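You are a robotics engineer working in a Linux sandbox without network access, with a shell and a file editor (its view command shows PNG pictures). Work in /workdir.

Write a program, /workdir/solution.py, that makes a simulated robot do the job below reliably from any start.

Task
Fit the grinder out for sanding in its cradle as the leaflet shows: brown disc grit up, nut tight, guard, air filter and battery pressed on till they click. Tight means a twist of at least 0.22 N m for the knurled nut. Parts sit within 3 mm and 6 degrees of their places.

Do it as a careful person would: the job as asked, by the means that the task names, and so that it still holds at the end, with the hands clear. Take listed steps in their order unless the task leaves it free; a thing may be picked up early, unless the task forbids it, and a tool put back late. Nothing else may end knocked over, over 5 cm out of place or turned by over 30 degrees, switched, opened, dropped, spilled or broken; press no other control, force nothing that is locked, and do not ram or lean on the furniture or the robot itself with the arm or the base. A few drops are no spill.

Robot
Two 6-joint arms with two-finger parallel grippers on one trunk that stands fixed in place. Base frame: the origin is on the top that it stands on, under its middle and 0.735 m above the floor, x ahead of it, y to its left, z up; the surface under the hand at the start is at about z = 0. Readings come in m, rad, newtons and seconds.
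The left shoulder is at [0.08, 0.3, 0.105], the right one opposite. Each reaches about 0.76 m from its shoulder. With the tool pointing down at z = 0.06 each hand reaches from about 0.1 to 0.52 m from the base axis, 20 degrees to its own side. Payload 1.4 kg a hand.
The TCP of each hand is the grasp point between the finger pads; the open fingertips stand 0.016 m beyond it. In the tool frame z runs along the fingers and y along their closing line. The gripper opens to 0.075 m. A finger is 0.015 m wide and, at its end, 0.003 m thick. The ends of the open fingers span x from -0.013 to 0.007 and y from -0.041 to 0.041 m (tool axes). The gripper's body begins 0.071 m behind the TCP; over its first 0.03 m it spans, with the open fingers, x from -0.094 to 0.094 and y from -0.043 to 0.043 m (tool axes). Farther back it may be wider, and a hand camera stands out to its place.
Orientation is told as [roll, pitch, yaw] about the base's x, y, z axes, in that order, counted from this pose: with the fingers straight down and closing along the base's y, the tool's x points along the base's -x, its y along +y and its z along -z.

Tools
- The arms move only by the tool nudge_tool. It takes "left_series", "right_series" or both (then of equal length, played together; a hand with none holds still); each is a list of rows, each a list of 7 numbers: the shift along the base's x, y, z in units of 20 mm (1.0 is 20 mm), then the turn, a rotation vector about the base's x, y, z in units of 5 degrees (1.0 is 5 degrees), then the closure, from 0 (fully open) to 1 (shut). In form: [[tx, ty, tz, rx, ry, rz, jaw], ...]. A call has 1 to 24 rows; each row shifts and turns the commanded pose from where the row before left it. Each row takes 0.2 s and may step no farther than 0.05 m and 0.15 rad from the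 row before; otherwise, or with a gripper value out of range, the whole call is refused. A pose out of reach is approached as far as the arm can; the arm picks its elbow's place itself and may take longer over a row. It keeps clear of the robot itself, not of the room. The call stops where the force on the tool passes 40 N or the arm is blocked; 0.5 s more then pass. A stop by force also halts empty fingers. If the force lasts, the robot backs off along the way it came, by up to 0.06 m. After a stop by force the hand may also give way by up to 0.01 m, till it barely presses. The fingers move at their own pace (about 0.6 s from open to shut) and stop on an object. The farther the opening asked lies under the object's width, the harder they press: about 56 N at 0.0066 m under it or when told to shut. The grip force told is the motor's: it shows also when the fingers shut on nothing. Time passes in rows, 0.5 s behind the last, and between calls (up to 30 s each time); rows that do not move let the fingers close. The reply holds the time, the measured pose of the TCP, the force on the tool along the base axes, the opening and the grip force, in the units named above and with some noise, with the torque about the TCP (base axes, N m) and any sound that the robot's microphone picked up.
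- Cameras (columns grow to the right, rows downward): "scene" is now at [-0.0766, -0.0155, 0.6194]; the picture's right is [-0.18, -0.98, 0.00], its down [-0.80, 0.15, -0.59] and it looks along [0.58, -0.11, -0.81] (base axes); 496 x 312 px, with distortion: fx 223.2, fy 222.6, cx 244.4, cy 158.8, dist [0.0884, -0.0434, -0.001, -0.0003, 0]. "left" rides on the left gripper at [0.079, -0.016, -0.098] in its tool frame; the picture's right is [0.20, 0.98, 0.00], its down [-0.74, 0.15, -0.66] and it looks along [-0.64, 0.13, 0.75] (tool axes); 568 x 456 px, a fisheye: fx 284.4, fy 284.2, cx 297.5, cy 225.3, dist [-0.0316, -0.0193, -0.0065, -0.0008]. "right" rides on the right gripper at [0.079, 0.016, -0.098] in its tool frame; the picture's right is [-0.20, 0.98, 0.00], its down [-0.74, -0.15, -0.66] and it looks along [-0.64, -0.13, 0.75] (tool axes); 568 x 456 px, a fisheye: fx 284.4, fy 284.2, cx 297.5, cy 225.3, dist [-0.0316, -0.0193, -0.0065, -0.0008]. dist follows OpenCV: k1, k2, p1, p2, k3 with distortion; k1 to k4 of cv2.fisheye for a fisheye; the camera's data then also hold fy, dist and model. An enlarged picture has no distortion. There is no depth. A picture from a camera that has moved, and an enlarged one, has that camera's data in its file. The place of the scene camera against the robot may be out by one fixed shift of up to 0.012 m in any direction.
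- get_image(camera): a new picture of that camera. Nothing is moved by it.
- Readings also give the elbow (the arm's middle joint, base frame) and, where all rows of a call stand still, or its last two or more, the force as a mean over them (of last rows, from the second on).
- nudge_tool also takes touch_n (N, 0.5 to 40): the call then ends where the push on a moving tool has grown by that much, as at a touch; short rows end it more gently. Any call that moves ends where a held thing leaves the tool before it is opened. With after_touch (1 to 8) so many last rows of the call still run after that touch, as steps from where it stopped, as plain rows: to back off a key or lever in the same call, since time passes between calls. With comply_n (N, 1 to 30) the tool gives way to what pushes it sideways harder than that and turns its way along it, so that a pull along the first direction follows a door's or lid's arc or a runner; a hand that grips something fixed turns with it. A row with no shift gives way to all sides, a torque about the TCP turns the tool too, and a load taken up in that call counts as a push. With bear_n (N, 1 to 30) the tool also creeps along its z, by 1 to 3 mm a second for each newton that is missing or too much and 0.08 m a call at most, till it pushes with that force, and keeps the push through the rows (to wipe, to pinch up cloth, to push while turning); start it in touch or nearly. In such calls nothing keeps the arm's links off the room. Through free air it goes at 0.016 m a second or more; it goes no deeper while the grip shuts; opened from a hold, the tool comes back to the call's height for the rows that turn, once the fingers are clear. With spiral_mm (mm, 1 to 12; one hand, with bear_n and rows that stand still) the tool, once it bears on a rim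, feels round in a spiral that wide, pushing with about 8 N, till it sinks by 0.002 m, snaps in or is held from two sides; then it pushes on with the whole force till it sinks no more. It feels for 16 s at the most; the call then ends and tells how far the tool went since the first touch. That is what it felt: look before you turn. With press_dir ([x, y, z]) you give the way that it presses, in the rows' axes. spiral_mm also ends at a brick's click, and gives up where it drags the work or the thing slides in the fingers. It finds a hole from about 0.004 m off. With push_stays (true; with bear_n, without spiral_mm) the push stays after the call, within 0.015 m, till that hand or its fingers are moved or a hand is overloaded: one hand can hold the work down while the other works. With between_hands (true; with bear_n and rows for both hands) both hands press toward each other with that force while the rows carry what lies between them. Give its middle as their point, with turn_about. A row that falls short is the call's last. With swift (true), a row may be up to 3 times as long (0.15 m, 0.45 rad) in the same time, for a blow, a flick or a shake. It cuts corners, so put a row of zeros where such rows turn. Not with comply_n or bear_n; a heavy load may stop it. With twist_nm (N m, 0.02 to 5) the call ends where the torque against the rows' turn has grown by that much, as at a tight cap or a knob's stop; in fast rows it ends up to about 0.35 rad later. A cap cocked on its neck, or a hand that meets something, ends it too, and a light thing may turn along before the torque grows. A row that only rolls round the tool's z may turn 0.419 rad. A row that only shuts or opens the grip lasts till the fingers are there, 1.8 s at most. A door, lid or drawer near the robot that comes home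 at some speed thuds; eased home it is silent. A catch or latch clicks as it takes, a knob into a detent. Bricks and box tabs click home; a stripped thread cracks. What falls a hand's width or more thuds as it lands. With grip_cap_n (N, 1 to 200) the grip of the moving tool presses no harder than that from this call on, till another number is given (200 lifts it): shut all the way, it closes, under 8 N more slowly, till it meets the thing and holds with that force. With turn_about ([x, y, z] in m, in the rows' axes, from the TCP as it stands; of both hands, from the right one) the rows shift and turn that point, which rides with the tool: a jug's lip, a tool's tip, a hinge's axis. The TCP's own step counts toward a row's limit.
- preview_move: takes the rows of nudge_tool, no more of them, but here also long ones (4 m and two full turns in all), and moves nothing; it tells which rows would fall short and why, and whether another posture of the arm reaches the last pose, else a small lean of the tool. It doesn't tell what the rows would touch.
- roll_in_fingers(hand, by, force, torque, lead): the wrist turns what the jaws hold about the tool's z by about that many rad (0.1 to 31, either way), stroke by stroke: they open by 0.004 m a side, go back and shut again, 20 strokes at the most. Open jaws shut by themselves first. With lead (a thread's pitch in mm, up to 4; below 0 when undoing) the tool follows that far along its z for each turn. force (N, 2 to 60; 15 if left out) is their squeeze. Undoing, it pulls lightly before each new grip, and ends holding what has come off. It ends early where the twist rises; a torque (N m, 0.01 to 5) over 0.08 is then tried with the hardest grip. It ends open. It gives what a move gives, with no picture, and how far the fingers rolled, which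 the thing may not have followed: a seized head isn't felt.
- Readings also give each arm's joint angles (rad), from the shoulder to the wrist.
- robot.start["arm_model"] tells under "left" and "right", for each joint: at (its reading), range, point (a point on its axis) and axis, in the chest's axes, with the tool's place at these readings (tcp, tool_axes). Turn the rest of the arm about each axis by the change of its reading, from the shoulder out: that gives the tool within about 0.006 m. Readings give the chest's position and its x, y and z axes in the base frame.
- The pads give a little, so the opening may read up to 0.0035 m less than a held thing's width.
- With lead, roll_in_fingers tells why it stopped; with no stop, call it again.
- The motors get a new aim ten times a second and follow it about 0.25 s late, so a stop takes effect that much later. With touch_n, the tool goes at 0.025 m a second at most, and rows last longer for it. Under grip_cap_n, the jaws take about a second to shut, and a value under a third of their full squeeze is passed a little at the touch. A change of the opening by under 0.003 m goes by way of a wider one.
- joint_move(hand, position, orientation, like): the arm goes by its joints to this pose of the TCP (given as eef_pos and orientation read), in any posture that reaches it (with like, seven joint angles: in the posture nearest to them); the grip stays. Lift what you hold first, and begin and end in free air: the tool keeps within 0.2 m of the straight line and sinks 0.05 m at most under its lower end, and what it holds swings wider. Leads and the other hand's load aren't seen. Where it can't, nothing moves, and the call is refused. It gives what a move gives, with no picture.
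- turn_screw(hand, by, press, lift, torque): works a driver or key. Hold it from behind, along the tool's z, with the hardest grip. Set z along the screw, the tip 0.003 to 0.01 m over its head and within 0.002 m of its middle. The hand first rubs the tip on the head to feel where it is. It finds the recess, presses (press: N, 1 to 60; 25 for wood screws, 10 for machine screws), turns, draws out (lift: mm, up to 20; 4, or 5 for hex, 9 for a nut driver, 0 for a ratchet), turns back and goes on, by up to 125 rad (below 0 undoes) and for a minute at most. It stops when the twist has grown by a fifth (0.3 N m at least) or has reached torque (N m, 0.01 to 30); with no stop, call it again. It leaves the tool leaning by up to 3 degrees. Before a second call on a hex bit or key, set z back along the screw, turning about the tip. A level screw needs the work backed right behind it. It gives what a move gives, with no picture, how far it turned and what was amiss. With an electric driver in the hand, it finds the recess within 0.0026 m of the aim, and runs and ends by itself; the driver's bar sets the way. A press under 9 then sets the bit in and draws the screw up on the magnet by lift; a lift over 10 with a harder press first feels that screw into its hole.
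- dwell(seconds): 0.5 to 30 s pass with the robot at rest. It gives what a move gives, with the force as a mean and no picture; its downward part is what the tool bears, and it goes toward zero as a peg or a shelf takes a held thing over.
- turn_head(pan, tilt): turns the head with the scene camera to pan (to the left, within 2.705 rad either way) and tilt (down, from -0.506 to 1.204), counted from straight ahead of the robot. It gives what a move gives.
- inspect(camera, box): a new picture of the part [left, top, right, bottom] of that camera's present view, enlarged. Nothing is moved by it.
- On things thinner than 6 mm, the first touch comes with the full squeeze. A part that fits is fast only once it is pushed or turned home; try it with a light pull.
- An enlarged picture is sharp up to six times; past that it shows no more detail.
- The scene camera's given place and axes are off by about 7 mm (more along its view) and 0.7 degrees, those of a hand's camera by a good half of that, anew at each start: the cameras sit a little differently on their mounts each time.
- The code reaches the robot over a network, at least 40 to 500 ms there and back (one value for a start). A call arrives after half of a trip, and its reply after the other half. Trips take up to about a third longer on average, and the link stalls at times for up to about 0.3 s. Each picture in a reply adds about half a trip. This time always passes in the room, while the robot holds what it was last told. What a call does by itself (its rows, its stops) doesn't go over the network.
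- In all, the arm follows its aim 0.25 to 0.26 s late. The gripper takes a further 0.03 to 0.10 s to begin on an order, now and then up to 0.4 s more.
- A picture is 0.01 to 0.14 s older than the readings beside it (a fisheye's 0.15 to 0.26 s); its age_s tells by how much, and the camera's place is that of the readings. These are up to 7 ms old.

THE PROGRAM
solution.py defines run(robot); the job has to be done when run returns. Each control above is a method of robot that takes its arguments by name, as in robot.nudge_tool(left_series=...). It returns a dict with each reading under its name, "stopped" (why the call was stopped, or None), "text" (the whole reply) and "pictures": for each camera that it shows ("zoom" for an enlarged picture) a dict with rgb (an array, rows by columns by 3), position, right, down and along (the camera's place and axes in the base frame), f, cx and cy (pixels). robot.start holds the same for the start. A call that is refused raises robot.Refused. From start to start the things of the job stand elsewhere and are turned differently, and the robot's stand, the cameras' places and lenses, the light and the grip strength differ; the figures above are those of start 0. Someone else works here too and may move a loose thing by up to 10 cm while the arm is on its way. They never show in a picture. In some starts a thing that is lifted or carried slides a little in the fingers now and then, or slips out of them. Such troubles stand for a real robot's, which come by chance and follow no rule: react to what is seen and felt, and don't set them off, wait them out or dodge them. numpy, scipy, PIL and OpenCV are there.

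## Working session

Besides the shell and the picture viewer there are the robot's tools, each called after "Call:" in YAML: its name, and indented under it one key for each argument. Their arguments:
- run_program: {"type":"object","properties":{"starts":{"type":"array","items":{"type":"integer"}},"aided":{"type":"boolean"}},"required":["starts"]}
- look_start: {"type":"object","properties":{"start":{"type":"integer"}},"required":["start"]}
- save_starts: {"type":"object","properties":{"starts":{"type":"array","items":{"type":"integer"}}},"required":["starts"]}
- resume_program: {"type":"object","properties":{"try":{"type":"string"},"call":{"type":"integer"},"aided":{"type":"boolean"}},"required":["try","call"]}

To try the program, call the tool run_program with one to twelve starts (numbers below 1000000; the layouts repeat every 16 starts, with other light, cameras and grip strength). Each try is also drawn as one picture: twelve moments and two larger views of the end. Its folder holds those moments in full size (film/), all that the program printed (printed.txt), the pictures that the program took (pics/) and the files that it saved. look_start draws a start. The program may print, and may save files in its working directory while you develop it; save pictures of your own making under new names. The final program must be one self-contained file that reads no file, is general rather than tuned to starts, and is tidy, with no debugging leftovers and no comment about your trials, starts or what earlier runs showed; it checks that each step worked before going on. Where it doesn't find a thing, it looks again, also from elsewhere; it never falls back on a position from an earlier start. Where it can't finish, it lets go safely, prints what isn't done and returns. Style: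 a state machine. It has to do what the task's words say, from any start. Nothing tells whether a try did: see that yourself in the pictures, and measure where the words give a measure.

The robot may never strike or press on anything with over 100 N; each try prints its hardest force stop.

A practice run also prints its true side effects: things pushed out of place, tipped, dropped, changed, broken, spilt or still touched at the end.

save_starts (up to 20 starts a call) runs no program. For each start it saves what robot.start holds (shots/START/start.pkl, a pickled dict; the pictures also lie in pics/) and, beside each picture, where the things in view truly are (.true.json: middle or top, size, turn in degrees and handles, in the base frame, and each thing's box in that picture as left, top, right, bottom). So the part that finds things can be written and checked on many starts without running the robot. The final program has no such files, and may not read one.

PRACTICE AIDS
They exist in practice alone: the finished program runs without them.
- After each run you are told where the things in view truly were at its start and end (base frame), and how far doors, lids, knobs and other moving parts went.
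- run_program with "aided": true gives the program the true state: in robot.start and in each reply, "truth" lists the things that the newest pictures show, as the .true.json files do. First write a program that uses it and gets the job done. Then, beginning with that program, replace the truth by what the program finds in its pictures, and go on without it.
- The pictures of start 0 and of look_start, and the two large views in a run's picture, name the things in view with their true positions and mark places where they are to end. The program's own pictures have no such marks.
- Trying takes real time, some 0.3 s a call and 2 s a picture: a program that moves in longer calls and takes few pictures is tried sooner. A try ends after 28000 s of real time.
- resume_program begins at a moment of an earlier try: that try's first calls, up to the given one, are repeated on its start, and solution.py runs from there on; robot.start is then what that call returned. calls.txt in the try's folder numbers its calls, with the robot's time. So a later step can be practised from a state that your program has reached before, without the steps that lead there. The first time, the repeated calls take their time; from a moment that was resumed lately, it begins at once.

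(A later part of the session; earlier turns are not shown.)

```bash
cd /workdir; cat src/90_job.py
```

```text
# ---------------------------------------------------------------------------------------------------------------------
# The job
# ---------------------------------------------------------------------------------------------------------------------

# How far a thing may have been shifted since it was last seen, from the least on.
AT_REST = (spread((0.1, 0.1, 0.01), (0.01, 0.01, 0.1)), spread((6, 6, 0.1), (0.1, 0.1, 6)))
IN_CRADLE = (spread(0.05, 0.03), spread((3, 1, 0.7), (1.5, 0.3, 0.5)))
IN_FINGERS = (spread((0.1, 0.03, 0.1), (0.05, 0.2, 0.05)), spread((4, 0.5, 4), (2, 8, 2)))
ON_SEAT = (spread((0.5, 0.5, 2), 1.5), spread((2, 2, 7), 5))

AROUND = np.array(lattice((-0.03, 0, 0.03), (-0.03, 0, 0.03), (0.01, 0.04)))

MOST_SETBACKS, MOST_SHIFTS, MOST_LOOKS = 12, 9, 8
DRAG_PUSH, MOST_PUSH, PULL = 3, 20, 0.015
LIGHT_GRIP, FULL_GRIP, EMPTY_GAP = 10, 200, 0.0006
NUT_PITCH, MOST_NUT_TURNS = 0.0014, 9
JOINTS_TWIST, SEATED_TWIST, TIGHT_TWIST = 0.2, 0.25, 0.45


class Job:
    """A state machine: each state is a method that returns the next one."""

    def __init__(self, robot):
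        self.world = World()
        self.arms, self.eyes = Arms(robot, self.world), Eyes(robot, self.world)
        self.planner, self.chooser = Planner(self.world), Chooser(self.world)
        self.to_do, self.unsure = list(PARTS), ["right", "left"]
        self.side, self.takes, self.tried, self.spin = "left", {}, [], np.eye(4)
        self.handled = False
        self.shifts = self.setbacks = self.attempts = 0
        self.stroke, self.turns, self.caught, self.free_twists = None, 0, False, [JOINTS_TWIST]

    def run(self):
        state = self.survey
        while state:
            try:
                state = state()
            except (Setback, self.arms.robot.Refused) as setback:
                state = self.recover(setback)

    def recover(self, setback):
        print(f"Setback: {setback}.")
        self.setbacks += 1
        return self.take_stock if self.setbacks <= MOST_SETBACKS else self.give_up

    @property
    def name(self):
        return self.to_do[0]

    @property
    def part(self):
        return PARTS[self.name]

    @property
    def take(self):
        return self.takes[self.side]

    @property
    def holder(self):
        """What the part moves with: a hand, the grinder, or nothing."""
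        return self.world.parent[self.name] if self.name in self.world.shapes else None

    # Getting about and looking

    def try_travel(self, side, goal, opening=None, thorough=False):
        """Takes an arm to these joint angles, once the other is out of its way; tells whether there was a clear way."""
        if side != self.side and self.holder != self.side:
            self.park()
        self.side = side
        self.arms.renew_aim(side)
        gap = self.world.gap[side] if opening is None else opening
        path = self.planner.route(side, goal, gap, thorough)
        if path is None:
            return False
        legs = self.planner.legs(side, path, gap)
        for leg, pace, jaws in zip(legs, (STEADY, BRISK, STEADY), (None, opening, opening)):
            if len(leg) and self.arms.follow(side, leg, pace, jaws):
                raise Setback("the arm was stopped on its way")
        return True

    def travel(self, side, goal, opening=None):
        if not self.try_travel(side, goal, opening, thorough=True):
            raise Setback("no clear way was found")

    def park(self):
        if np.abs(self.world.true_joints(self.side) - PARK).max() > 0.15:
            self.travel(self.side, PARK)

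    def draw_back(self, wider=(0,)):
        """Opens the hand and draws it back, by the opening and the way that leave the most room."""
        world, side = self.world, self.side
        here, obstacles = world.pose(side), self.planner.obstacles()
        ways = [np.array([near_as_can(side, shift(*unit(share * EZ - here[:3, 2]) * k) @ here) for k in (0.008, 0.016, 0.027, 0.04)])
                for share in ((0, 0.5, 2, 100) if abs(here[2, 1]) < 0.5 else (0,))]
        way, opening = max(product(ways, np.minimum(world.gap[side] + np.array(wider), FULL_GAP)), key=lambda pair: (
            self.planner.clearance(side, *pair, obstacles, close=True).clip(max=AMPLE_CLEARANCE).mean()))
        if any(wider):
            self.arms.jaws(side, opening)
        self.arms.follow(side, way, SLOW, free=False)

    def let_go(self):
        self.draw_back((0.005, 0.009, 0.014))

    def look_from_near(self, points, sides=SIDES, former=None):
        """Brings a hand's camera to a new place that shows the most of these points; tells whether there is one."""
        views = self.eyes.viewpoints(self.planner, points, sides, former)
        return any(self.try_travel(side, joints, FULL_GAP) for side, joints in views[:6])

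    def look_about(self, picture):
        """Learns from all the standing things that a picture shows; tells whether they fit it."""
        names = [name for name in ("grinder", "cradle", *list(KINDS)[1:])
                 if name in self.world.shapes and not self.world.parent[name]
                 and self.eyes.share_in_view(picture.camera, self.eyes.points_of(name), (name,)) > 0.25]
        return bool(names) and self.world.observe_all(picture, names)

    def calibrate(self, side):
        """A hand's look at the grinder tells the errors of that arm's joints."""
        points = self.eyes.points_of("grinder")
        return any(self.look_from_near(points[points[:, 2] > 0.09], [side]) and self.look_about(self.eyes.whole(side)) for _ in range(3))

    def hunt(self, names):
        """Looks at the unseen parts of the table, by the scene camera and then by hand, till these things are found."""
        def missing():
            return [name for name in names if name not in self.world.shapes]

        self.park()
        picture = self.eyes.scene_survey(self.eyes.unseen)
        if picture:
            self.eyes.search(picture, missing())
        if "grinder" in self.world.shapes:
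            self.unsure = [side for side in self.unsure if not self.calibrate(side)]
        for _ in range(5):
            if missing() and self.look_from_near(TABLE[self.eyes.unseen] + 0.005 * EZ):
                picture = self.eyes.whole(self.side)
                self.look_about(picture)
                self.eyes.search(picture, missing())
        return not missing()

    def seek_fallen(self):
        """Looks for the part in whatever way it may lie, till a guess from one picture is borne out by another."""
        eyes, name, guesses, blots, aimed_at = self.eyes, self.name, [], [], np.full(3, np.inf)
        self.park()
        picture = eyes.scene_survey(WORK_AREA)
        for _ in range(MOST_LOOKS):
            colours = picture and eyes.colours_of(picture)
            if colours:
                if eyes.confirm(picture, colours, name, guesses + eyes.on_stand(name)):
                    return True
                guesses = eyes.guesses(picture, colours, name) + [guess for guess in guesses if norm(guess.middle - aimed_at) > 0.08]
                eyes.mark_seen(picture)
                blots += eyes.blots(picture, colours, KINDS[name].shape)[:2] * (picture.camera == "scene")
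            while guesses and not self.look_from_near(guesses[0].points, former=guesses[0].eye):
                guesses = [guess for guess in guesses if norm(guess.middle - guesses[0].middle) > 0.03]
            if not (guesses or self.look_from_near(TABLE[eyes.unseen] + 0.005 * EZ) or (blots and self.look_from_near(blots.pop(0) + AROUND))):
                break
            aimed_at = guesses[0].middle if guesses else aimed_at
            picture = eyes.whole(self.side)
            self.look_about(picture)
        return False

    def share_shown(self, take):
        """How much of the part the hand's camera will show on the way in."""
        joints = near_as_can(take.side, take.tool(self.world.pose(self.name), LEAST_HOVER))
        return self.eyes.as_if(take.side, joints).share_in_view(take.side, self.eyes.points_of(self.name), (self.name, take.side))

    def look_at_rest(self, picture, needed):
        if self.holder in SIDES:
            if not self.is_seen_in_hand(picture):
                raise Setback(f"the {self.part.title} is not in the other hand")
            return
        if self.name == "nut" and self.handled and self.flip_nut(picture):
            self.world.rest_if_flat("nut")
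            raise Setback("the nut lies the other way up")
        upright = adjoint(pose(0 * EZ, self.world.pose(self.name)[:3, :3].T))
        fit = self.world.track(picture, self.name, [upright @ upset @ upright.T for upset in AT_REST], needed)
        if fit.count and fit.quality < needed:
            self.eyes.refute(self.name)
            raise Setback(f"the {self.part.title} is no longer where it was")
        if self.chooser.take_ease(self.name, self.world.pose(self.name), [self.take]) < 0.6 * self.take.ease - 0.02:
            raise Setback(f"the {self.part.title} has less room than it seemed")

    # The part in the hand

    def is_gripped(self):
        width = self.take.grip.width
        return self.world.gap[self.side] > max(width - 0.006, 0.6 * width - 0.001)

    def is_seen_in_hand(self, picture, upsets=IN_FINGERS):
        """Where the part is hidden, the fingers' opening has to vouch for it."""
        rates = adjoint(inverse(self.world.value[self.name]))
        fit = self.world.track(picture, self.name, [rates @ upset @ rates.T for upset in upsets])
        return fit.quality >= FAIR_FIT or (not fit.count and not KINDS[self.name].level)

    def best_of(self, picture, values, upset):
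        """Of these other places that the part may have against its holder, the one that fits best, and how well."""
        qualities = []
        for value in values:
            twin = self.world.copy()
            twin.value[self.name] = value
            qualities.append(twin.track(picture, self.name, [upset]).quality)
        return values[np.argmax(qualities)], max(qualities)

    def flip_nut(self, picture):
        """The nut looks much the same either way up, unless it is seen from very near. Tells whether it was mistaken."""
        (_, before), (flipped, after) = (self.best_of(picture, [self.world.value["nut"] @ flip], spread(2, 5)) for flip in (np.eye(4), overturn(7)))
        if after < max(before + 0.1, FAIR_FIT):
            return False
        self.world.put("nut", flipped, spread(2, 5), self.holder)
        return True

    def has_swung(self, picture):
        """Tells whether the part is seen to have swung far about the line between the fingertips."""
        swings = shift(z=0.01) @ turn(1, np.arange(-48, 49, 12) * DEG) @ shift(z=-0.01) @ self.world.value[self.name]
        hold, quality = self.best_of(picture, swings, spread(4, 4))
        if quality > GOOD_FIT:
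            self.world.value[self.name] = hold
        return quality > GOOD_FIT and self.is_seen_in_hand(picture)

    def is_held(self):
        if not self.is_gripped():
            return False
        picture = self.eyes.close_up(self.side, self.eyes.points_of(self.name))
        if self.name == "nut" and self.flip_nut(picture):
            self.takes[self.side] = replace(self.take, direct=True)
        return self.is_seen_in_hand(picture) or self.has_swung(picture)

    def check_hold(self):
        if not self.is_held():
            raise Setback(f"the {self.part.title} is not in the hand")

    def points_at_seat(self):
        around = np.array(lattice((-0.03, 0.03), (-0.03, 0.03), (0.09, 0.13)))
        return np.vstack([self.eyes.points_of(self.name), carry(self.world.pose("grinder") @ self.part.at(0), around)])

    def look_at_grinder(self, camera):
        """Returns a picture of the seat. If the grinder does not fit a hand's picture, that arm's errors are sought anew."""
        picture = self.eyes.close_up(camera, self.points_at_seat())
        fit = self.world.track(picture, "grinder", IN_CRADLE)
        if camera in SIDES and fit.count > 100 and fit.quality < FAIR_FIT:
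            self.world.loosen(camera + " offset", np.diag(JOINT_OFFSET ** 2) / 4)
            if not self.look_about(self.eyes.whole(camera)):
                raise Setback("the grinder is not where it seemed")
        return picture

    def look_at_seat(self, *cameras):
        """Measures the held part against the grinder. A hand sees its disc edge-on, so the scene camera has the say."""
        seen, flat = False, KINDS[self.name].level
        for camera in ((self.side, "scene") if flat else cameras) if self.is_gripped() else ():
            picture = self.look_at_grinder(camera)
            seen |= self.is_seen_in_hand(picture, IN_FINGERS[:1] if flat and camera in SIDES else IN_FINGERS)
        if not seen:
            raise Setback(f"the {self.part.title} is not in the hand")

    def tool_over_seat(self, height):
        place = self.world.pose("grinder") @ self.part.at(height) @ self.spin @ turn(1, self.part.lean)
        return place @ inverse(self.world.value[self.name])

    def on_grinder(self):
        return self.world.relative(self.name, "grinder")[0]

    def off_seat(self):
        """The part's place against its seat, in the grinder's axes."""
        return self.on_grinder()[:3, 3] - self.part.seat

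    def height(self):
        return self.on_grinder()[2, 3]

    def lower(self, height, enough):
        """Lowers the part to a height, and circles there till it has got under enough; tells whether it has."""
        for radius in (0, 0.002, 0.0035):
            goal = self.tool_over_seat(height)
            circling = [shift(*radius * way) @ goal for way in (*circle(12), 0 * EZ) if radius]
            way = [*self.arms.straight(self.side, self.world.pose(self.side), goal), *(joint_angles(self.side, T) for T in circling)]
            self.arms.follow(self.side, way, SLOW, free=False)
            self.look_at_seat(self.side, "scene")
            if self.height() < enough and norm(self.off_seat()[:2]) < self.part.play:
                return True
        return False

    def is_on_seat(self, camera, height):
        """Looks whether the part that was let go lies level at this height of its seat."""
        world, name = self.world, self.name
        world.put(name, self.part.at(height) @ self.spin, spread(0.3, 0.5), "grinder")
        if world.track(self.look_at_grinder(camera), name, ON_SEAT).quality < FAIR_FIT:
            return None
        off = inverse(self.part.at(height) @ self.spin) @ self.on_grinder()
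        return norm(off[:3, 3]) < 0.003 and lean_of(off) < 6 * DEG

    def check_seat(self, height):
        self.world.value[self.name] = self.part.at(height) @ self.spin
        self.park()
        sits = self.is_on_seat("scene", height)
        if not sits and self.look_from_near(self.eyes.points_of(self.name)):
            sits = self.is_on_seat(self.side, height)
        if sits is None:
            self.eyes.lose(self.name)
        if not sits:
            raise Setback(f"the {self.part.title} does not sit in its place")
< truncated lines 299-357 >
...   if name != self.name or not self.seek_fallen():
                self.eyes.unseen = WORK_AREA.copy()
                raise Setback(f"the {name} was not found")
        off, top = self.off_seat(), self.part.release - self.part.seat[2] if self.name == "nut" else 0
        if norm(off[:2]) > 0.003 or off[2] > top + 0.003 or lean_of(self.on_grinder()) > 8 * DEG or (self.part.clicks and not self.arms.clicks):
            return self.approach
        self.world.attach(self.name, "grinder")
        return self.reach_nut if self.name == "nut" else self.verify

    def approach(self):
        world, name = self.world, self.name
        takes = self.chooser.best_takes(name, self.shifts < 2 and not KINDS[name].level, self.tried)
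        takes = [take for take in takes if take.direct or self.shifts < MOST_SHIFTS][:16]
        for take in sorted(takes, key=lambda take: -take.score - 0.6 * min(self.share_shown(take), 0.4)):
            lookout = near_as_can(take.side, shift(z=0.02) @ take.tool(world.pose(name), HOVER))
            if self.try_travel(take.side, lookout, take.grip.opening):
                self.takes[take.side] = take
                break
        else:
            self.eyes.lose(name)
            raise Setback(f"the {self.part.title} cannot be gripped where it lies")
        picture = self.eyes.whole(self.side)
        self.look_about(picture)
        self.look_at_rest(picture, GOOD_FIT)
        return self.go_on if name in self.to_do[1:] and (self.take.slide is None or self.shifts > 3) else self.close_in

    def close_in(self):
        world, name, side, take = self.world, self.name, self.side, self.take
        self.tried.append(take)
        past = 0 if take.grip.on_rim or self.holder in SIDES else -0.003
        way = [take.tool(world.pose(name), back) for back in (0.05, LEAST_HOVER)]
        self.arms.follow(side, [near_as_can(side, way[0]), joint_angles(side, way[1])], STEADY)
        self.look_at_rest(self.eyes.close_up(side, self.eyes.points_of(name)), FAIR_FIT)
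        way = np.array([take.tool(world.pose(name), back) for back in (0.026, 0.018, 0.009, past)])
        self.arms.home_in(side, way[0], way[1, :3, 3] - way[0, :3, 3])
        if self.arms.follow(side, joint_angles(side, way[1:]), SLOW, free=False):
            raise Setback("the hand was stopped on its way in")
        return self.grasp if take.slide is None else self.drag

    def drag(self):
        world, name, take = self.world, self.name, self.take
        self.shifts, self.tried = self.shifts + 1, []
        way = joint_angles(self.side, np.array(take.way_on(world.pose(name))))
        self.arms.follow(self.side, way, SLOW, free=False, push=DRAG_PUSH)
        world.value[name] = shift(*take.slide[-1, :3]) @ world.value[name]
        world.loosen(name, spread((4, 4, 0), 0))
        self.arms.glide(self.side, shift(z=0.01) @ world.pose(self.side), SLOW, free=False)
        self.draw_back()
        return self.approach

    def grasp(self):
        world, arms, name, side, held = self.world, self.arms, self.name, self.side, self.take.grip.held
        giver, self.handled = self.holder in SIDES and self.holder, True
        if self.take.grip.on_rim and not giver:
            arms.jaws(side, 0.0, grip_cap_n=LIGHT_GRIP)
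            arms.glide(side, shift(z=0.03) @ world.pose(side), SLOW, free=False)
        arms.jaws(side, 0.0, grip_cap_n=FULL_GRIP)
        if not self.is_gripped():
            if not giver:
                self.eyes.lose(name)
            raise Setback(f"the fingers missed the {self.part.title}")
        world.put(name, inverse(held), adjoint(held) @ spread((3, 0.7, 3), (1.5, 4, 1.5)) @ adjoint(held).T, side)
        self.attempts = arms.clicks = 0
        return self.withdraw if giver else self.lift

    def hand_over(self):
        """The other hand takes the part over in the air, by a grip that suits it better."""
        self.shifts += 1
        for joints, take in self.chooser.meetings(self.name, self.side) if self.shifts < MOST_SHIFTS else ():
            if self.try_travel(other(take.side), joints):
                self.check_hold()
                if self.try_travel(take.side, near_as_can(take.side, take.tool(self.world.pose(self.name), HOVER)), take.grip.opening):
                    self.takes[take.side] = take
                    self.look_at_rest(self.eyes.whole(take.side), FAIR_FIT)
                    return self.close_in
        self.side = self.holder
        return self.put_down

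    def withdraw(self):
        """The hand that gave the part lets go of it."""
        self.side = other(self.holder)
        self.let_go()
        self.park()
        self.side = self.holder
        self.check_hold()
        return self.carry if self.take.direct else self.set_aside

    def put_down(self):
        """Lays the part on a free spot of the table in whatever way it is held."""
        world, name, side = self.world, self.name, self.side
        points = np.vstack([self.planner.load(side), hand_balls(side, round(world.gap[side] / MM))[:, :3]])
        for spot, tilt in product(self.chooser.free_spots(name), (20, 40)):
            tool = pointing(np.arctan2(*(spot - base_of(side)[:2])[::-1]), tilt * DEG)
            tool = shift(*spot - (tool @ world.value[name])[:2, 3], -carry(tool, points)[:, 2].min()) @ tool
            if self.try_travel(side, joint_angles(side, shift(z=0.04) @ tool)):
                self.arms.glide(side, tool, SLOW, free=False)
                self.eyes.lose(name)
                self.let_go()
                return self.find if self.setbacks <= MOST_SETBACKS else self.give_up
        raise Setback(f"there is no room to put the {self.part.title} down")

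    def lift(self):
        world, side = self.world, self.side
        here = world.pose(side)
        ways = [np.array([near_as_can(side, shift(*way * k) @ here) for k in (0.02, 0.035, HOVER)]) for way in (EZ, -here[:3, 2])]
        obstacles, load = self.planner.obstacles(), self.planner.load(side)
        way = max(ways, key=lambda Q: min(0.01, self.planner.clearance(side, Q, world.gap[side], obstacles, load).min()))
        self.arms.follow(side, way, STEADY)
        self.check_hold()
        return self.carry if self.take.direct else self.set_aside

    def set_aside(self):
        world, name, side = self.world, self.name, self.side
        self.shifts, self.tried = self.shifts + 1, []
        place = None if KINDS[name].level else self.chooser.resting_place(name, side, inverse(world.value[name]), world.gap[side])
        if place is None:
            return self.hand_over if self.setbacks <= MOST_SETBACKS else self.put_down
        self.travel(side, joint_angles(side, shift(z=0.03) @ place @ inverse(world.value[name])))
        self.check_hold()
        self.arms.glide(side, shift(z=-0.003) @ place @ inverse(world.value[name]), SLOW, free=False)
        world.attach(name, None)
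        self.let_go()
        world.loosen(name, spread(2, 2))
        world.rest(name, place)
        self.arms.follow(side, [near_as_can(side, shift(z=0.02) @ world.pose(side))], STEADY)
        return self.approach if self.setbacks <= MOST_SETBACKS else self.give_up

    def carry(self):
        world, name, side, part = self.world, self.name, self.side, self.part
        self.attempts += 1
        eases = self.chooser.seat_ease(name, side, inverse(world.value[name]), world.gap[side])
        if eases.max() <= 0 or self.attempts > 3:
            return self.set_aside
        self.spin = spins_of(name)[np.argmax(eases + 0.1 * (np.roll(eases, 1) + np.roll(eases, -1)))]
        self.travel(side, near_as_can(side, self.tool_over_seat(part.clear + 0.025)))
        self.look_at_seat("scene", side)
        return self.align

    def align(self):
        side, height = self.side, self.part.entry + 0.005
        self.arms.glide(side, self.tool_over_seat(height + 0.009), SLOW)
        self.look_at_seat(side, "scene")
        for _ in range(4):
            self.arms.settle(side, self.tool_over_seat(height))
            arrived = norm(self.off_seat()[:2]) < 0.8 * MM
            self.look_at_seat(side)
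            if arrived and norm(self.off_seat()[:2]) < 3 * MM:
                break
        return self.insert

    def insert(self):
        part = self.part
        inside = part.entry - part.lead_in
        if not self.lower(max(inside - 0.0067, part.release - 0.002), max(inside, part.release + 0.002)):
            if self.height() > inside + 0.0028 or norm(self.off_seat()[:2]) > 0.0015:
                raise Setback(f"the {part.title} does not go on")
        if self.height() > part.release + 0.003 and not self.lower(part.release, part.release + 0.006):
            raise Setback(f"the {part.title} jams")
        return self.press if part.clicks and not self.arms.clicks else self.release

    def press(self):
        """Pushes ever harder till the part clicks. If none is heard, a light pull tells whether it is fast."""
        arms, side = self.arms, self.side
        aim, force = arms.aim[side], 0
        point = (self.world.pose(side)[:3, 3] + 2 * self.world.pose(self.name)[:3, 3]) / 3
        while not arms.clicks and force < MOST_PUSH:
            arms.bear(side, aim, point, force + np.array([1, 2, 3, 3]))
            force += 3
        arms.bear(side, aim, point, np.linspace(force, 0, 5))
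        if not arms.clicks:
            seated = self.world.pose(side)
            arms.glide(side, shift(z=PULL) @ seated, SLOW, free=False)
            self.look_at_seat(side, "scene")
            if self.off_seat()[2] > PULL / 3:
                raise Setback(f"the {self.part.title} did not click")
            arms.glide(side, seated, SLOW, free=False)
        return self.release

    def release(self):
        self.world.attach(self.name, "grinder")
        self.let_go()
        return self.reach_nut if self.name == "nut" else self.verify

    def reach_nut(self):
        side, grip, angles = self.chooser.stroke()
        self.takes[side], self.stroke = Take(side, grip, np.eye(4), -EZ, 1, True), turn(2, angles) @ grip.tool
        self.travel(side, near_as_can(side, self.tools_at_nut(0.03)[0]), grip.opening)
        for above in (0.03, 0.012):
            self.arms.follow(side, [near_as_can(side, self.tools_at_nut(above)[0])], SLOW)
            threaded = self.is_threaded()
        self.arms.home_in(side, self.tools_at_nut()[0])
        return self.try_nut if not threaded else self.tighten if self.height() < self.part.seat[2] + 0.003 else self.screw

    def try_nut(self):
        """A light pull tells whether the nut has caught the thread. If it comes off, it is set on anew."""
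        world, side = self.world, self.side
        self.pinch_nut()
        here, height = world.pose(side), self.height()
        world.attach("nut", side)
        world.loosen("nut", spread(1.5, 3))
        self.arms.glide(side, shift(z=SPINDLE_TOP + 0.008 - height) @ here, SLOW, free=False)
        self.look_at_seat(side, "scene")
        if self.height() > height + 0.005:
            self.turns = 0
            raise Setback("the nut has not caught the thread")
        self.arms.glide(side, here, SLOW, free=False)
        self.caught = True
        return self.release

    def screw(self):
        """One stroke; once the joints' friction is taken up, a growing twist cuts it short."""
        self.pinch_nut()
        self.turn_hand(self.tools_at_nut()[:2], free=False)
        if self.turn_hand(self.tools_at_nut()[2:], free=False, twist_nm=SEATED_TWIST):
            self.let_go()
            return self.reach_nut
        self.free_twists.append(self.twist())
        self.swing_back()
        turned = (len(self.stroke) - 1) * STROKE_STEP / 360
        self.turns += turned
        self.world.value["nut"] = self.part.at(max(self.height() - NUT_PITCH * turned, self.part.seat[2]))
        if self.turns > MOST_NUT_TURNS:
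            self.turns, self.caught = 0, False
            raise Setback("the nut does not run down")
        return self.screw if self.turns > 1 or self.is_threaded() else self.try_nut

    def tighten(self):
        """Step by step, till the twist has grown well past what is asked."""
        self.pinch_nut()
        for step, tool in enumerate(self.tools_at_nut()[1:]):
            if self.turn_hand(tool[None], SLOW, free=False):
                raise Setback("the fingers slipped off the nut")
            twist = self.twist() - np.median(self.free_twists)
            if twist > TIGHT_TWIST:
                self.let_go()
                return self.verify
            if step > 3 and twist < TIGHT_TWIST / 3:
                break
        self.swing_back(step)
        return self.screw

    def verify(self):
        self.check_seat(self.part.seat[2])
        shapes, seat = self.world.shapes, self.part.at(self.part.seat[2]) @ turn(2, yaw_of(self.on_grinder()))
        shapes["grinder"] = shapes["grinder"].with_part(shapes.pop(self.name), seat)
        return self.go_on

    def go_on(self):
        self.to_do.pop(0)
        self.shifts, self.setbacks, self.tried, self.handled = 0, 0, [], False
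        return self.find if self.to_do else self.finish

    def take_stock(self):
        """After a setback: finds out whether the hand still has the part, and gets it clear."""
        if self.holder == other(self.side):
            self.let_go()
            self.park()
            self.side = self.holder
        world, side = self.world, self.side
        if self.holder == side:
            if self.part.clicks and self.arms.clicks and norm(self.off_seat()) < 0.01:
                return self.release
            rise = self.part.clear + 0.02 - self.height() if norm(self.off_seat()[:2]) < 0.02 else 0.02
            self.arms.follow(side, [near_as_can(side, shift(z=z) @ world.pose(side)) for z in np.linspace(0, max(rise, 0.01), 6)[1:]], STEADY)
            if self.is_held():
                return self.carry if self.take.direct else self.set_aside
            if world.gap[side] > EMPTY_GAP:
                return self.put_down
            self.eyes.lose(self.name)
        if self.planner.clearance(side, world.true_joints(side)[None], world.gap[side], self.planner.obstacles()) < ROUTE_CLEARANCE:
            self.let_go()
        return self.reach_nut if self.name == "nut" and self.holder == "grinder" else self.find

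    def finish(self):
        self.park()
        print("The grinder is fitted out for sanding.")

    def give_up(self):
        """Puts down what the hand holds, draws the arm back and tells what is left."""
        if self.holder in SIDES and self.setbacks == MOST_SETBACKS + 1 and self.is_gripped():
            self.setbacks += 1
            return self.set_aside
        with suppress(Setback):
            if self.holder not in SIDES:
                self.let_go()
            self.park()
        print("Not done: " + ", ".join(part.title for name, part in PARTS.items() if name in self.to_do) + ".")


def run(robot):
    Job(robot).run()
```

```bash
cd /workdir; sed -n 296,360p src/90_job.py; cat src/80_parts.py | head -200
```

```text
            self.eyes.lose(self.name)
        if not sits:
            raise Setback(f"the {self.part.title} does not sit in its place")

    # The nut on the spindle

    def tools_at_nut(self, above=0.0):
        return self.world.pose("grinder") @ shift(z=NUT_GRIP_HEIGHT + above) @ self.stroke

    def is_threaded(self):
        """Looks whether the nut stands straight on the spindle, and as high as its turns should have left it."""
        height = max(self.part.release - NUT_PITCH * self.turns, self.part.seat[2])
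        if self.is_on_seat(self.side, height) is None:
            self.eyes.lose("nut")
            raise Setback("the nut is not on the spindle")
        straight = lean_of(self.on_grinder()) < 2.5 * DEG and norm(self.off_seat()[:2]) < 0.0012
        return self.caught or (straight and self.height() > height - 0.004)

    def pinch_nut(self):
        self.arms.jaws(self.side, 0.0)
        if not self.is_gripped():
            raise Setback("the nut is not between the fingers")

    def turn_hand(self, tools, pace=SWINGING, **options):
        return self.arms.follow(self.side, joint_angles(self.side, tools), pace, **options)

    def twist(self):
        """The reading of the twist about the spindle; it includes the joints' friction."""
        lever = self.world.pose(self.side)[:3, 3] - self.world.pose("nut")[:3, 3]
        return self.arms.reply[self.side + "_wrist_torque"][2] + np.cross(lever, self.arms.reply[self.side + "_force"])[2]

    def swing_back(self, step=-1):
        self.arms.jaws(self.side, self.take.grip.opening)
        if self.turn_hand(self.tools_at_nut()[step::-1]):
            raise Setback("the hand was stopped at the nut")

    # The states

    def survey(self):
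        for side in SIDES:
            self.eyes.mount_hand_camera(side, self.arms.reply)
        self.eyes.mount_scene_camera()
        for side in SIDES:
            self.arms.follow(side, [np.r_[self.world.joints[side][0], PARK[1:]], PARK])
        self.hunt(KINDS)
        return self.look_ahead

    def look_ahead(self):
        """A flange that has to be dragged clear is dragged at once, before the guard narrows the room."""
        takes = {"grinder", "flange"} <= set(self.world.shapes) and self.chooser.best_takes("flange", True, [])
        if takes and takes[0].slide is not None:
            self.to_do.insert(0, "flange")
        return self.find

    def find(self):
        """A part that has been handled or has left its stand may lie anyhow, or even on its seat; others stand upright."""
        for name in ("grinder", self.name):
            unseen, fallen = self.eyes.unseen.copy(), name == self.name and (self.handled or self.eyes.on_stand(name))
            if name in self.world.shapes or (not fallen and self.hunt([name])):
                continue
            self.eyes.unseen = unseen
            if name != self.name or not self.seek_fallen():
                self.eyes.unseen = WORK_AREA.copy()
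                raise Setback(f"the {name} was not found")
        off, top = self.off_seat(), self.part.release - self.part.seat[2] if self.name == "nut" else 0
# ---------------------------------------------------------------------------------------------------------------------
# The parts: how they can be held, where they belong, and the choice among the holds
# ---------------------------------------------------------------------------------------------------------------------

SPINDLE_TOP = 0.164
HOVER, LEAST_HOVER = 0.055, 0.028
TILTS = (-30, -15, 0, 10, 18, 25, 32, 39, 46)
DIPS = (0, 16, 24, 32, 40, 48)
ALONG_X, ALONG_Y = turn(2, np.pi / 2), np.eye(4)
GOOD_TAKE = 0.3
HOOK_DEPTH = 0.003
AMPLE_SPACE = 0.055
MEETING_ROOM = (0.2, -0.12, 0.14), (0.38, 0.12, 0.34)
NUT_GRIP_HEIGHT = 0.1595
STROKE_STEP, STROKE_STEPS = 5, 36


@dataclass
class Grip:
    """The tool's pose in a thing's frame as the jaws begin to close (tool) and once it is lifted (held)."""
    tool: np.ndarray
    held: np.ndarray
    width: float
    opening: float
    cost: float
    on_rim: bool = False
    in_hole: bool = False

    def sinks(self, T):
        """Whether a fingertip would be in the table with the tool at pose T."""
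        return T[2] @ (0, 0, 0.016, 1) - np.abs(T[2, :2]) @ (0.0055, self.opening / 2 + 0.002) < -0.0015


def side_grip(at, heading, tilt, width, opening, cost=0.0):
    """Upright fingers whose lowest corners flank the point at; mm and degrees."""
    t = tilt * DEG
    behind, above = 1.5 + 0.13 * tilt, 16 * np.cos(t) + 5.5 * abs(np.sin(t))
    tool = shift(*np.array(at) * MM) @ turn(2, heading * DEG) @ shift(-behind * MM, 0, above * MM) @ pointing(0, t)
    return Grip(tool, tool, width * MM, opening * MM, cost + abs(tilt - 25) / 400)


def ring_grips(width):
    return [side_grip((0, 0, 0), 0, tilt, width, width + 16) for tilt in TILTS]


def hooks(top):
    """Shut fingers with a corner of their tips in a ring's hole."""
    grips = []
    for tilt, lean in product(range(-42, 55, 6), range(-20, 21, 10)):
        tool = shift(z=top * MM - HOOK_DEPTH) @ turn(2, 0.3 * lean * DEG) @ turn(0, lean * DEG) @ side_grip((0, 0, 0), 0, tilt, 0, 0).tool
        grips.append(Grip(tool, tool, 0, 0, 0.15 * (abs(tilt) < 18) + abs(lean) / 200, in_hole=True))
    return grips


def guard_grips(tilts, height):
    return [side_grip(57 * circle(1, at, at)[0] + height * EZ, at + across, tilt, 2, 24)
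            for at, across, tilt in product(range(-72, 73, 18), (-90, 90), tilts)]


def battery_grips():
    return ([side_grip((4, 0, 74), heading, tilt, 62.6, 75) for heading, tilt in product((0, 180), TILTS)]
            + [side_grip((5.5, 0, 83), heading, tilt, 44.1, 58, 0.1) for heading, tilt in product((-90, 90), TILTS)])


def rim_grips(height, thickness, dips=DIPS):
    """One finger over a disc's rim and one under it. Near the table the hand has to dip, and the disc dips with it."""
    grips = []
    for dip, slant, roll in product(dips, range(-60, 61, 15), (-90, 90)):
        pinch = shift(-0.042, 0, height * MM) @ turn(2, slant * DEG)
        tool, held = (pinch @ pointing(0, (90 - angle) * DEG, roll * DEG) @ shift(z=-0.009) for angle in (dip, 0))
        grips.append(Grip(tool, held, thickness * MM, (thickness + 16 + abs(dip) * 0.4) * MM, abs(dip) / 80, on_rim=True))
    return grips


def pinches(at, across, width, depths, rolls=(0, 180)):
    """Grips from all round a closing line, turned from the y axis by across; the tips reach one of the depths past it."""
    tools = [(shift(*np.array(at) * MM) @ across @ pointing(0, angle * DEG, roll * DEG) @ shift(0.002, 0, (depth - 16) * MM), depth)
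             for angle, roll, depth in product(range(0, 360, 15), rolls, depths)]
    return [Grip(tool, tool, width * MM, min((width + 16) * MM, FULL_GAP), (max(depths) - depth) / 100) for tool, depth in tools]


def hole_pinches(top, depth):
    """A corner of one finger in a disc's hole and the other finger at its rim, from either face."""
    grips = [replace(side_grip((0, 27.5, top - depth), 0, tilt, 45, 51, 0.25), in_hole=True) for tilt in (-32, 32, 39, 46)]
    return grips + turned_over(grips, top / 2)


def overturn(middle):
    return shift(z=2 * middle * MM) @ turn(0, np.pi)


def turned_over(grips, middle):
    return [replace(grip, tool=overturn(middle) @ grip.tool, held=overturn(middle) @ grip.held) for grip in grips]


@dataclass
class Part:
    """seat: its place on the grinder. entry, release: the heights there at which it first touches and is let go.
    By lead_in below its entry it can no longer sit on a rim.
    It is fitted with one of the grips; spare grips and hooks only serve to carry or drag it to a better place,
    and fallen grips to pick it up when it lies otherwise than upright."""
    title: str
    seat: tuple
    entry: float
    release: float
    grips: list
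    spare_grips: list = ()
    hooks: list = ()
    fallen_grips: list = ()
    clicks: bool = False
    lean: float = 0.0
    play: float = 0.005
    lead_in: float = 0.0033

    def at(self, height):
        return shift(*self.seat[:2], height)

    @property
    def clear(self):
        """The height from which on it can move sideways."""
        return self.entry if self.seat[0] else SPINDLE_TOP


PARTS = {
    "guard": Part("guard", (0, 0, 0.1049), 0.1217, 0.105, guard_grips(TILTS[2:], 32), guard_grips((-27, -19, -10), 41), clicks=True,
                  fallen_grips=[grip for at in (-72, 72) for grip in pinches(57 * circle(1, at, at)[0] + 36 * EZ, turn(2, (at + 90) * DEG), 2, [8])]
                  + pinches((0, 0, 7), ALONG_Y, 55.4, [4])),
    "flange": Part("steel flange", (0, 0, 0.1258), SPINDLE_TOP, 0.128, ring_grips(38), hooks=hooks(7.6),
                   fallen_grips=pinches((0, 0, 3.8), ALONG_Y, 38, (0, 3, 6), [0])),
    "pad": Part("backing pad", (0, 0, 0.1338), SPINDLE_TOP, 0.135, rim_grips(14, 7.5),
                fallen_grips=rim_grips(14, 7.5, -np.array(DIPS[1:])) + turned_over(ring_grips(36), 2.3) + hole_pinches(18, 4.5)[:4]),
    "disc": Part("brown disc", (0, 0, 0.1519), SPINDLE_TOP, 0.158, rim_grips(0.5, 1), lean=7 * DEG,
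                 fallen_grips=rim_grips(0.5, 1, -np.array(DIPS[1:])) + hole_pinches(1, 1)),
    "nut": Part("knurled nut", (0, 0, 0.153), SPINDLE_TOP, 0.1605, ring_grips(40), hooks=hooks(14) + turned_over(hooks(14), 7), play=0.002,
                fallen_grips=pinches((0, 0, 7), ALONG_Y, 40, (1, 4, 7), [0])),
    "filter": Part("air filter", (0.152, 0, 0.0583), 0.0987, 0.059, [side_grip((0, 0, 25), 0, t, 56.8, 75) for t in TILTS],
                   [side_grip((0, 0, 34), 90, t, 41.8, 60, 0.1) for t in TILTS], clicks=True,
                   fallen_grips=pinches((0, 0, 10), ALONG_Y, 56.8, [4]) + pinches((0, 26.5, 18), ALONG_X, 41.8, [6])),
    "battery": Part("battery", (0.2404, 0, 0.028), 0.105, 0.029, battery_grips(), clicks=True, lead_in=0.011,
                    fallen_grips=pinches((5, 0, 38), ALONG_Y, 62.6, [10]) + pinches((1.2, 0, 38), ALONG_X, 52.5, [10])),
}


@dataclass
class Take:
    """A hand's way to a thing: the grip, with the thing's frame spun by one of its symmetries, and the way in."""
    side: str
    grip: Grip
    spin: np.ndarray
    way: np.ndarray
    score: float
    direct: bool
    ease: float = 0.0
    slide: np.ndarray = None
    hover: float = HOVER

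    def tool(self, T, back=0.0):
        return T @ self.spin @ shift(*-back * self.way) @ self.grip.tool

    def is_like(self, take):
        return take.side == self.side and norm(to_twist(inverse(take.tool(np.eye(4))) @ self.tool(np.eye(4)))[3:]) < 20 * DEG

    def way_in(self, T):
        return [self.tool(T, back * self.hover) for back in (0, 0.25, 0.55, 1)]

    def way_on(self, T):
        return [] if self.slide is None else [self.slid(T, k) for k in range(1, len(self.slide))]

    def slid(self, T, k):
        """The tool at a step of a drag; each step is a twist about the hole."""
        hole = shift(*T[:2, 3], HOOK_DEPTH)
        return hole @ from_twist(self.slide[k]) @ inverse(hole) @ self.tool(T)


def spins_of(name):
    count = KINDS[name].symmetry or 24
    return turn(2, np.arange(count) * 2 * np.pi / count)


def raised(heights):
    return np.array([shift(z=height) for height in heights])


def freed(width):
    return min(width + 0.005, FULL_GAP)


def room_at(points, obstacles):
    return np.min([shape.distance(carry(inverse(T), points), 1.0) for shape, T in obstacles], 0)


class Chooser:
    def __init__(self, world):
        self.world, self.planner, self.random = world, Planner(world), np.random.default_rng(0)

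    def without(self, name):
        """A chooser for the time when no hand holds this part."""
        twin = self.world.copy()
        twin.forget(name)
        return Chooser(twin)
```

```bash
cd /workdir; sed -n 200,368p src/80_parts.py
```

```text
        return Chooser(twin)

    @staticmethod
    def stretch(side, T):
        """An arm that reaches far is a less exact one."""
        return max(0.0, norm(T[:2, 3] - base_of(side)[:2]) - 0.42)

    def put_ease(self, name, side, held, width, places, heights):
        """For each of the places, how easily this hold lowers the part through the heights and lets go at the first."""
        poses = raised(heights) @ places[:, None] @ held
        tools = np.concatenate([poses[:, :1], poses, poses[:, :1] @ shift(z=-0.03)], 1)
        gaps = [freed(width), *[width] * len(heights), freed(width)]
        return self.planner.ease(side, tools, gaps, self.planner.obstacles((name,)))

    def seat_ease(self, name, side, held, width):
        """The same for each spin of the part on its seat."""
        part = PARTS[name]
        places = self.world.pose("grinder") @ part.at(0) @ spins_of(name) @ turn(1, part.lean)
        return self.put_ease(name, side, held, width, places, (part.release, (part.release + part.clear) / 2, part.clear + 0.008))

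    def seating_grips(self, name, fallen=False):
        """The sides and grips with which the part can be fitted, and how easily."""
        grips = [*PARTS[name].grips, *(grip for grip in PARTS[name].fallen_grips if grip.on_rim and fallen)]
        holds, alone = {grip.held.tobytes(): grip for grip in grips}, self.without(name)
        ease = {(side, key): alone.seat_ease(name, side, grip.held, grip.width).max()
                for side in SIDES for key, grip in holds.items()}
        options = [(side, grip, ease[side, grip.held.tobytes()]) for side in SIDES for grip in grips]
        return [option for option in options if option[2] > 0.05]

    def take_ease(self, name, T, takes):
        """How easily one hand goes through each of these takes of the part at pose T."""
        obstacles = self.planner.obstacles((name,)) + [(KINDS[name].shape, T)] * (not takes[0].grip.in_hole)
        tools = np.array([take.way_in(T) + take.way_on(T) for take in takes])
        return self.planner.ease(takes[0].side, tools, [[take.grip.opening] for take in takes], obstacles)

    def takes(self, name, T, options, direct, hover=HOVER):
        """The ways to take the part from pose T with these sides and grips, the best first."""
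        takes = []
        for side, in_hole in product(SIDES, (False, True)):
            some = [Take(side, grip, spin, way, score, direct, hover=hover)
                    for hand, grip, score in options if (hand, grip.in_hole) == (side, in_hole)
                    for spin in spins_of(name) if (tool := T @ spin @ grip.tool)[2, 2] < 0.5 and not grip.sinks(tool)
                    for way in (grip.tool[:3, 2], -(T @ spin)[2, :3])[:1 if grip.on_rim else 2]]
            for take, ease in zip(some, self.take_ease(name, T, some) if some else ()):
                if ease > 0:
                    score = min(ease, take.score) + 0.1 * (ease + take.score) - take.grip.cost - self.stretch(side, T)
                    takes.append(replace(take, score=score, ease=ease))
        return sorted(takes, key=lambda take: -take.score)

    def drags(self, name):
        """Ways to draw a ring along the table to where there is more room. They grow step by step, and the best go on."""
        T, obstacles, random = self.world.pose(name), self.planner.obstacles((name,)), self.random
        column = T[:3, 3] + np.outer((0.005, 0.04, 0.065, 0.09), EZ)
        least, drags = min(room_at(column, obstacles)[0], 0.023) - 0.002, []
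        hooked = self.takes(name, T, [(side, hook, 1) for side in SIDES for hook in PARTS[name].hooks], False)
        front = [replace(take, slide=np.zeros((2, 6))) for take in hooked[:60]]
        while front and len(front[0].slide) < 22:
            grown, cells, odds = [], {}, np.exp([4 * take.score for take in front])
            for take in random.choice(front, 400, p=odds / odds.sum()):
                step = take.slide[-1] - take.slide[-2] + random.normal(0, (0.003, 0.003, 0, 0.02, 0.02, 0.025))
                step = np.r_[0.009 * unit(step[:3]), 0.8 * step[3:]]
                grown.append(replace(take, slide=np.vstack([take.slide, take.slide[-1] + step])))
            for side in SIDES:
                some = [take for take in grown if take.side == side]
                if not some:
                    continue
                ends, tools = np.array([take.slide[-1] for take in some]), np.array([take.slid(T, -1) for take in some])
                rooms, eases = room_at(column + ends[:, None, :3], obstacles), self.planner.ease(side, tools[:, None], 0, obstacles)
                for take, end, room, ease in zip(some, ends, rooms, eases):
                    if ease > 0 and room[0] > least and norm(end[3:]) < 0.45:
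                        take.score, take.ease = min(take.score, ease - take.grip.cost) - 0.02 * (1 - ease), min(take.ease, ease)
                        cells.setdefault((side, *(end[:2] // 0.015)), []).append((take.score + 0.3 * ease, take))
                        if room.min() > 0.8 * AMPLE_SPACE:
                            cost = max(0, 1 - room.min() / AMPLE_SPACE) + norm(end[:2]) + norm(end[3:]) / 5
                            drags.append(replace(take, score=take.score + 0.1 * (ease - 1) - cost))
            front = [take for cell in cells.values() for _, take in sorted(cell, key=lambda pair: -pair[0])[:3]]
        return sorted(drags, key=lambda take: -take.score)[:12]

    def best_takes(self, name, may_shift, tried):
        """Ways that lead straight to the seat; where those are poor, ways to move the part to a better place first.
        What is like a way that was tried before ranks lower."""
        part, T = PARTS[name], self.world.pose(name)
        fallen = lean_of(T) > 3 * DEG or abs(T[2, 3] - KINDS[name].level) > 0.004
        takes = self.takes(name, T, self.seating_grips(name, fallen), True)

        def wanting():
            return not takes or ((may_shift or fallen) and max(take.score for take in takes) < GOOD_TAKE)

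        if wanting():
            grips = (*part.grips, *part.spare_grips, *(part.fallen_grips if fallen else ()))
            takes += self.takes(name, T, [(side, grip, 0.6) for side in SIDES for grip in grips], False)
        if wanting() and part.hooks and carry(T, KINDS[name].shape.skin)[:, 2].max() < 0.016:
            takes += self.drags(name)
        if all(take.ease < 0.1 for take in takes) or tried[2:]:
            grips = (*part.grips, *part.spare_grips, *part.fallen_grips)
            takes += self.takes(name, T, [(side, grip, 0.15) for side in SIDES for grip in grips], False, LEAST_HOVER)
        takes = [replace(take, score=take.score + 0.1 * take.direct - 0.12 * sum(map(take.is_like, tried))) for take in takes]
        return sorted(takes, key=lambda take: -take.score)

    def meetings(self, name, side):
        """Postures in which this hand can offer the part to the other, each with that hand's take; the best first."""
        world, part, taker, up = self.world, PARTS[name], other(side), shift(z=1.0)
        hold, seating = inverse(world.value[name]), {id(grip): ease for hand, grip, ease in self.seating_grips(name) if hand == taker}
        takes = []
        for grip in (grip for grip in (*part.grips, *part.spare_grips) if np.allclose(grip.tool, grip.held)):
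            some = [Take(taker, grip, spin, grip.tool[:3, 2], 0, id(grip) in seating) for spin in spins_of(name)]
            hand, tools = hand_balls(taker, round(grip.opening / MM)), np.array([take.way_in(up) for take in some])
            gaps = self.planner.distance(carry(tools, hand[:, :3]), hand[:, 3], [(world.shape(side), up @ hold)], True).min(1)
            takes += [replace(take, score=min(gap / AMPLE_CLEARANCE, 1) + 0.7 * take.direct + seating.get(id(grip), 0) - grip.cost)
                      for take, gap in zip(some, gaps) if gap > 0.3 * AMPLE_CLEARANCE]
        takes = sorted(takes, key=lambda take: -take.score - self.random.normal(0, 0.1))[:120]
        places = np.tile(np.eye(4), (30000, 1, 1))
        places[:, :3, :3] = Rotation.from_quat(self.random.normal(size=(len(places), 4))).as_matrix()
        places[:, :3, 3] = self.random.uniform(*MEETING_ROOM, (len(places), 3))
        rooms = joint_room(joint_angles(side, places[:, None] @ hold @ raised((0, -HOVER)))).min(1)
        places, rooms, options = places[rooms > 0.22][:1500], rooms[rooms > 0.22][:1500], []
        for take in takes:
            room = np.minimum(rooms, joint_room(joint_angles(taker, places[:, None] @ take.way_in(np.eye(4))[::3])).min(1))
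            scores = take.score + 4 * np.minimum(room, 0.35) - 3 * places[:, 2, 3]
            options += [(scores[k], places[k], take) for k in np.argsort(-scores)[:3] if room[k] > 0.15]
        for _, T, take in sorted(options, key=lambda option: -option[0])[:80]:
            twin, joints = world.copy(), joint_angles(side, T @ hold)
            twin.joints[side] = joints - world.joint_error(side)
            take = replace(take, ease=Chooser(twin).take_ease(name, T, [take])[0])
            clear = self.planner.clearance(side, joints[None], world.gap[side], self.planner.obstacles(), self.planner.load(side))
            if take.ease > 0.25 and clear[0] >= ROUTE_CLEARANCE:
                yield joints, take

    def free_spots(self, name):
        """A few spots of the table with room for the part, the handiest first."""
        spots = np.array(lattice(np.arange(0.14, 0.46, 0.04), np.arange(-0.4, 0.25, 0.04), [0.02]))
        room = room_at(spots, self.planner.obstacles((name,))) - norm(KINDS[name].shape.skin[:, :2], axis=1).max()
        appeal = np.minimum(room, 0.09) - 0.15 * norm(spots[:, :2] - (0.26, -0.12), axis=1)
        spots, appeal = spots[room > 0.02], appeal[room > 0.02]
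        for _ in range(min(5, len(spots))):
            spot = spots[appeal.argmax()]
            appeal -= 0.05 * (norm(spots - spot, axis=1) < 0.09)
            yield spot[:2]

    def stroke(self):
        """The side, the grip and the falling angles about the spindle that give the nut its longest easy turn."""
        angles, obstacles, options = -np.arange(0, 720, STROKE_STEP) * DEG, self.planner.obstacles(("nut",)), []
        places = self.world.pose("grinder") @ turn(2, angles[:len(angles) // 2, None]) @ raised((NUT_GRIP_HEIGHT, SPINDLE_TOP))
        for side, grip in product(SIDES, PARTS["nut"].grips):
            easy = np.tile(self.planner.ease(side, places @ grip.tool, grip.opening, obstacles) > 0.2, 2)
            for run in np.split(np.arange(len(easy)), np.flatnonzero(~easy)):
                run = run[1:STROKE_STEPS]
                options.append((len(run) / STROKE_STEPS - 4 * grip.cost - 2 * self.stretch(side, places[0, 0]), side, grip, run))
        options = [option for option in options if len(option[3]) > 8]
        if not options:
            raise Setback("there is no room to turn the nut")
        _, side, grip, run = max(options, key=lambda option: option[0])
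        return side, grip, angles[run]

    def resting_place(self, name, side, held, width):
        """A free place on the table to which this hold can bring the part, and from which it is easy to fit."""
        options, best = sorted(self.seating_grips(name), key=lambda option: option[1].cost - option[2])[:24], (-9, None)
        for spot in self.free_spots(name):
            places = shift(*spot) @ turn(2, np.arange(0, 360, 20) * DEG)
            eases = self.put_ease(name, side, held, width, places, (0, 0.025, HOVER))
            for k in np.argsort(-eases)[:len(places) if KINDS[name].symmetry else 1]:
                if eases[k] > max(best[0], 0):
                    takes = self.without(name).takes(name, places[k], options, True)
                    best = max(best, (min(eases[k], takes[0].score if takes else -1), places[k]), key=lambda pair: pair[0])
            if best[0] > 0.7:
                break
        return best[1]
```

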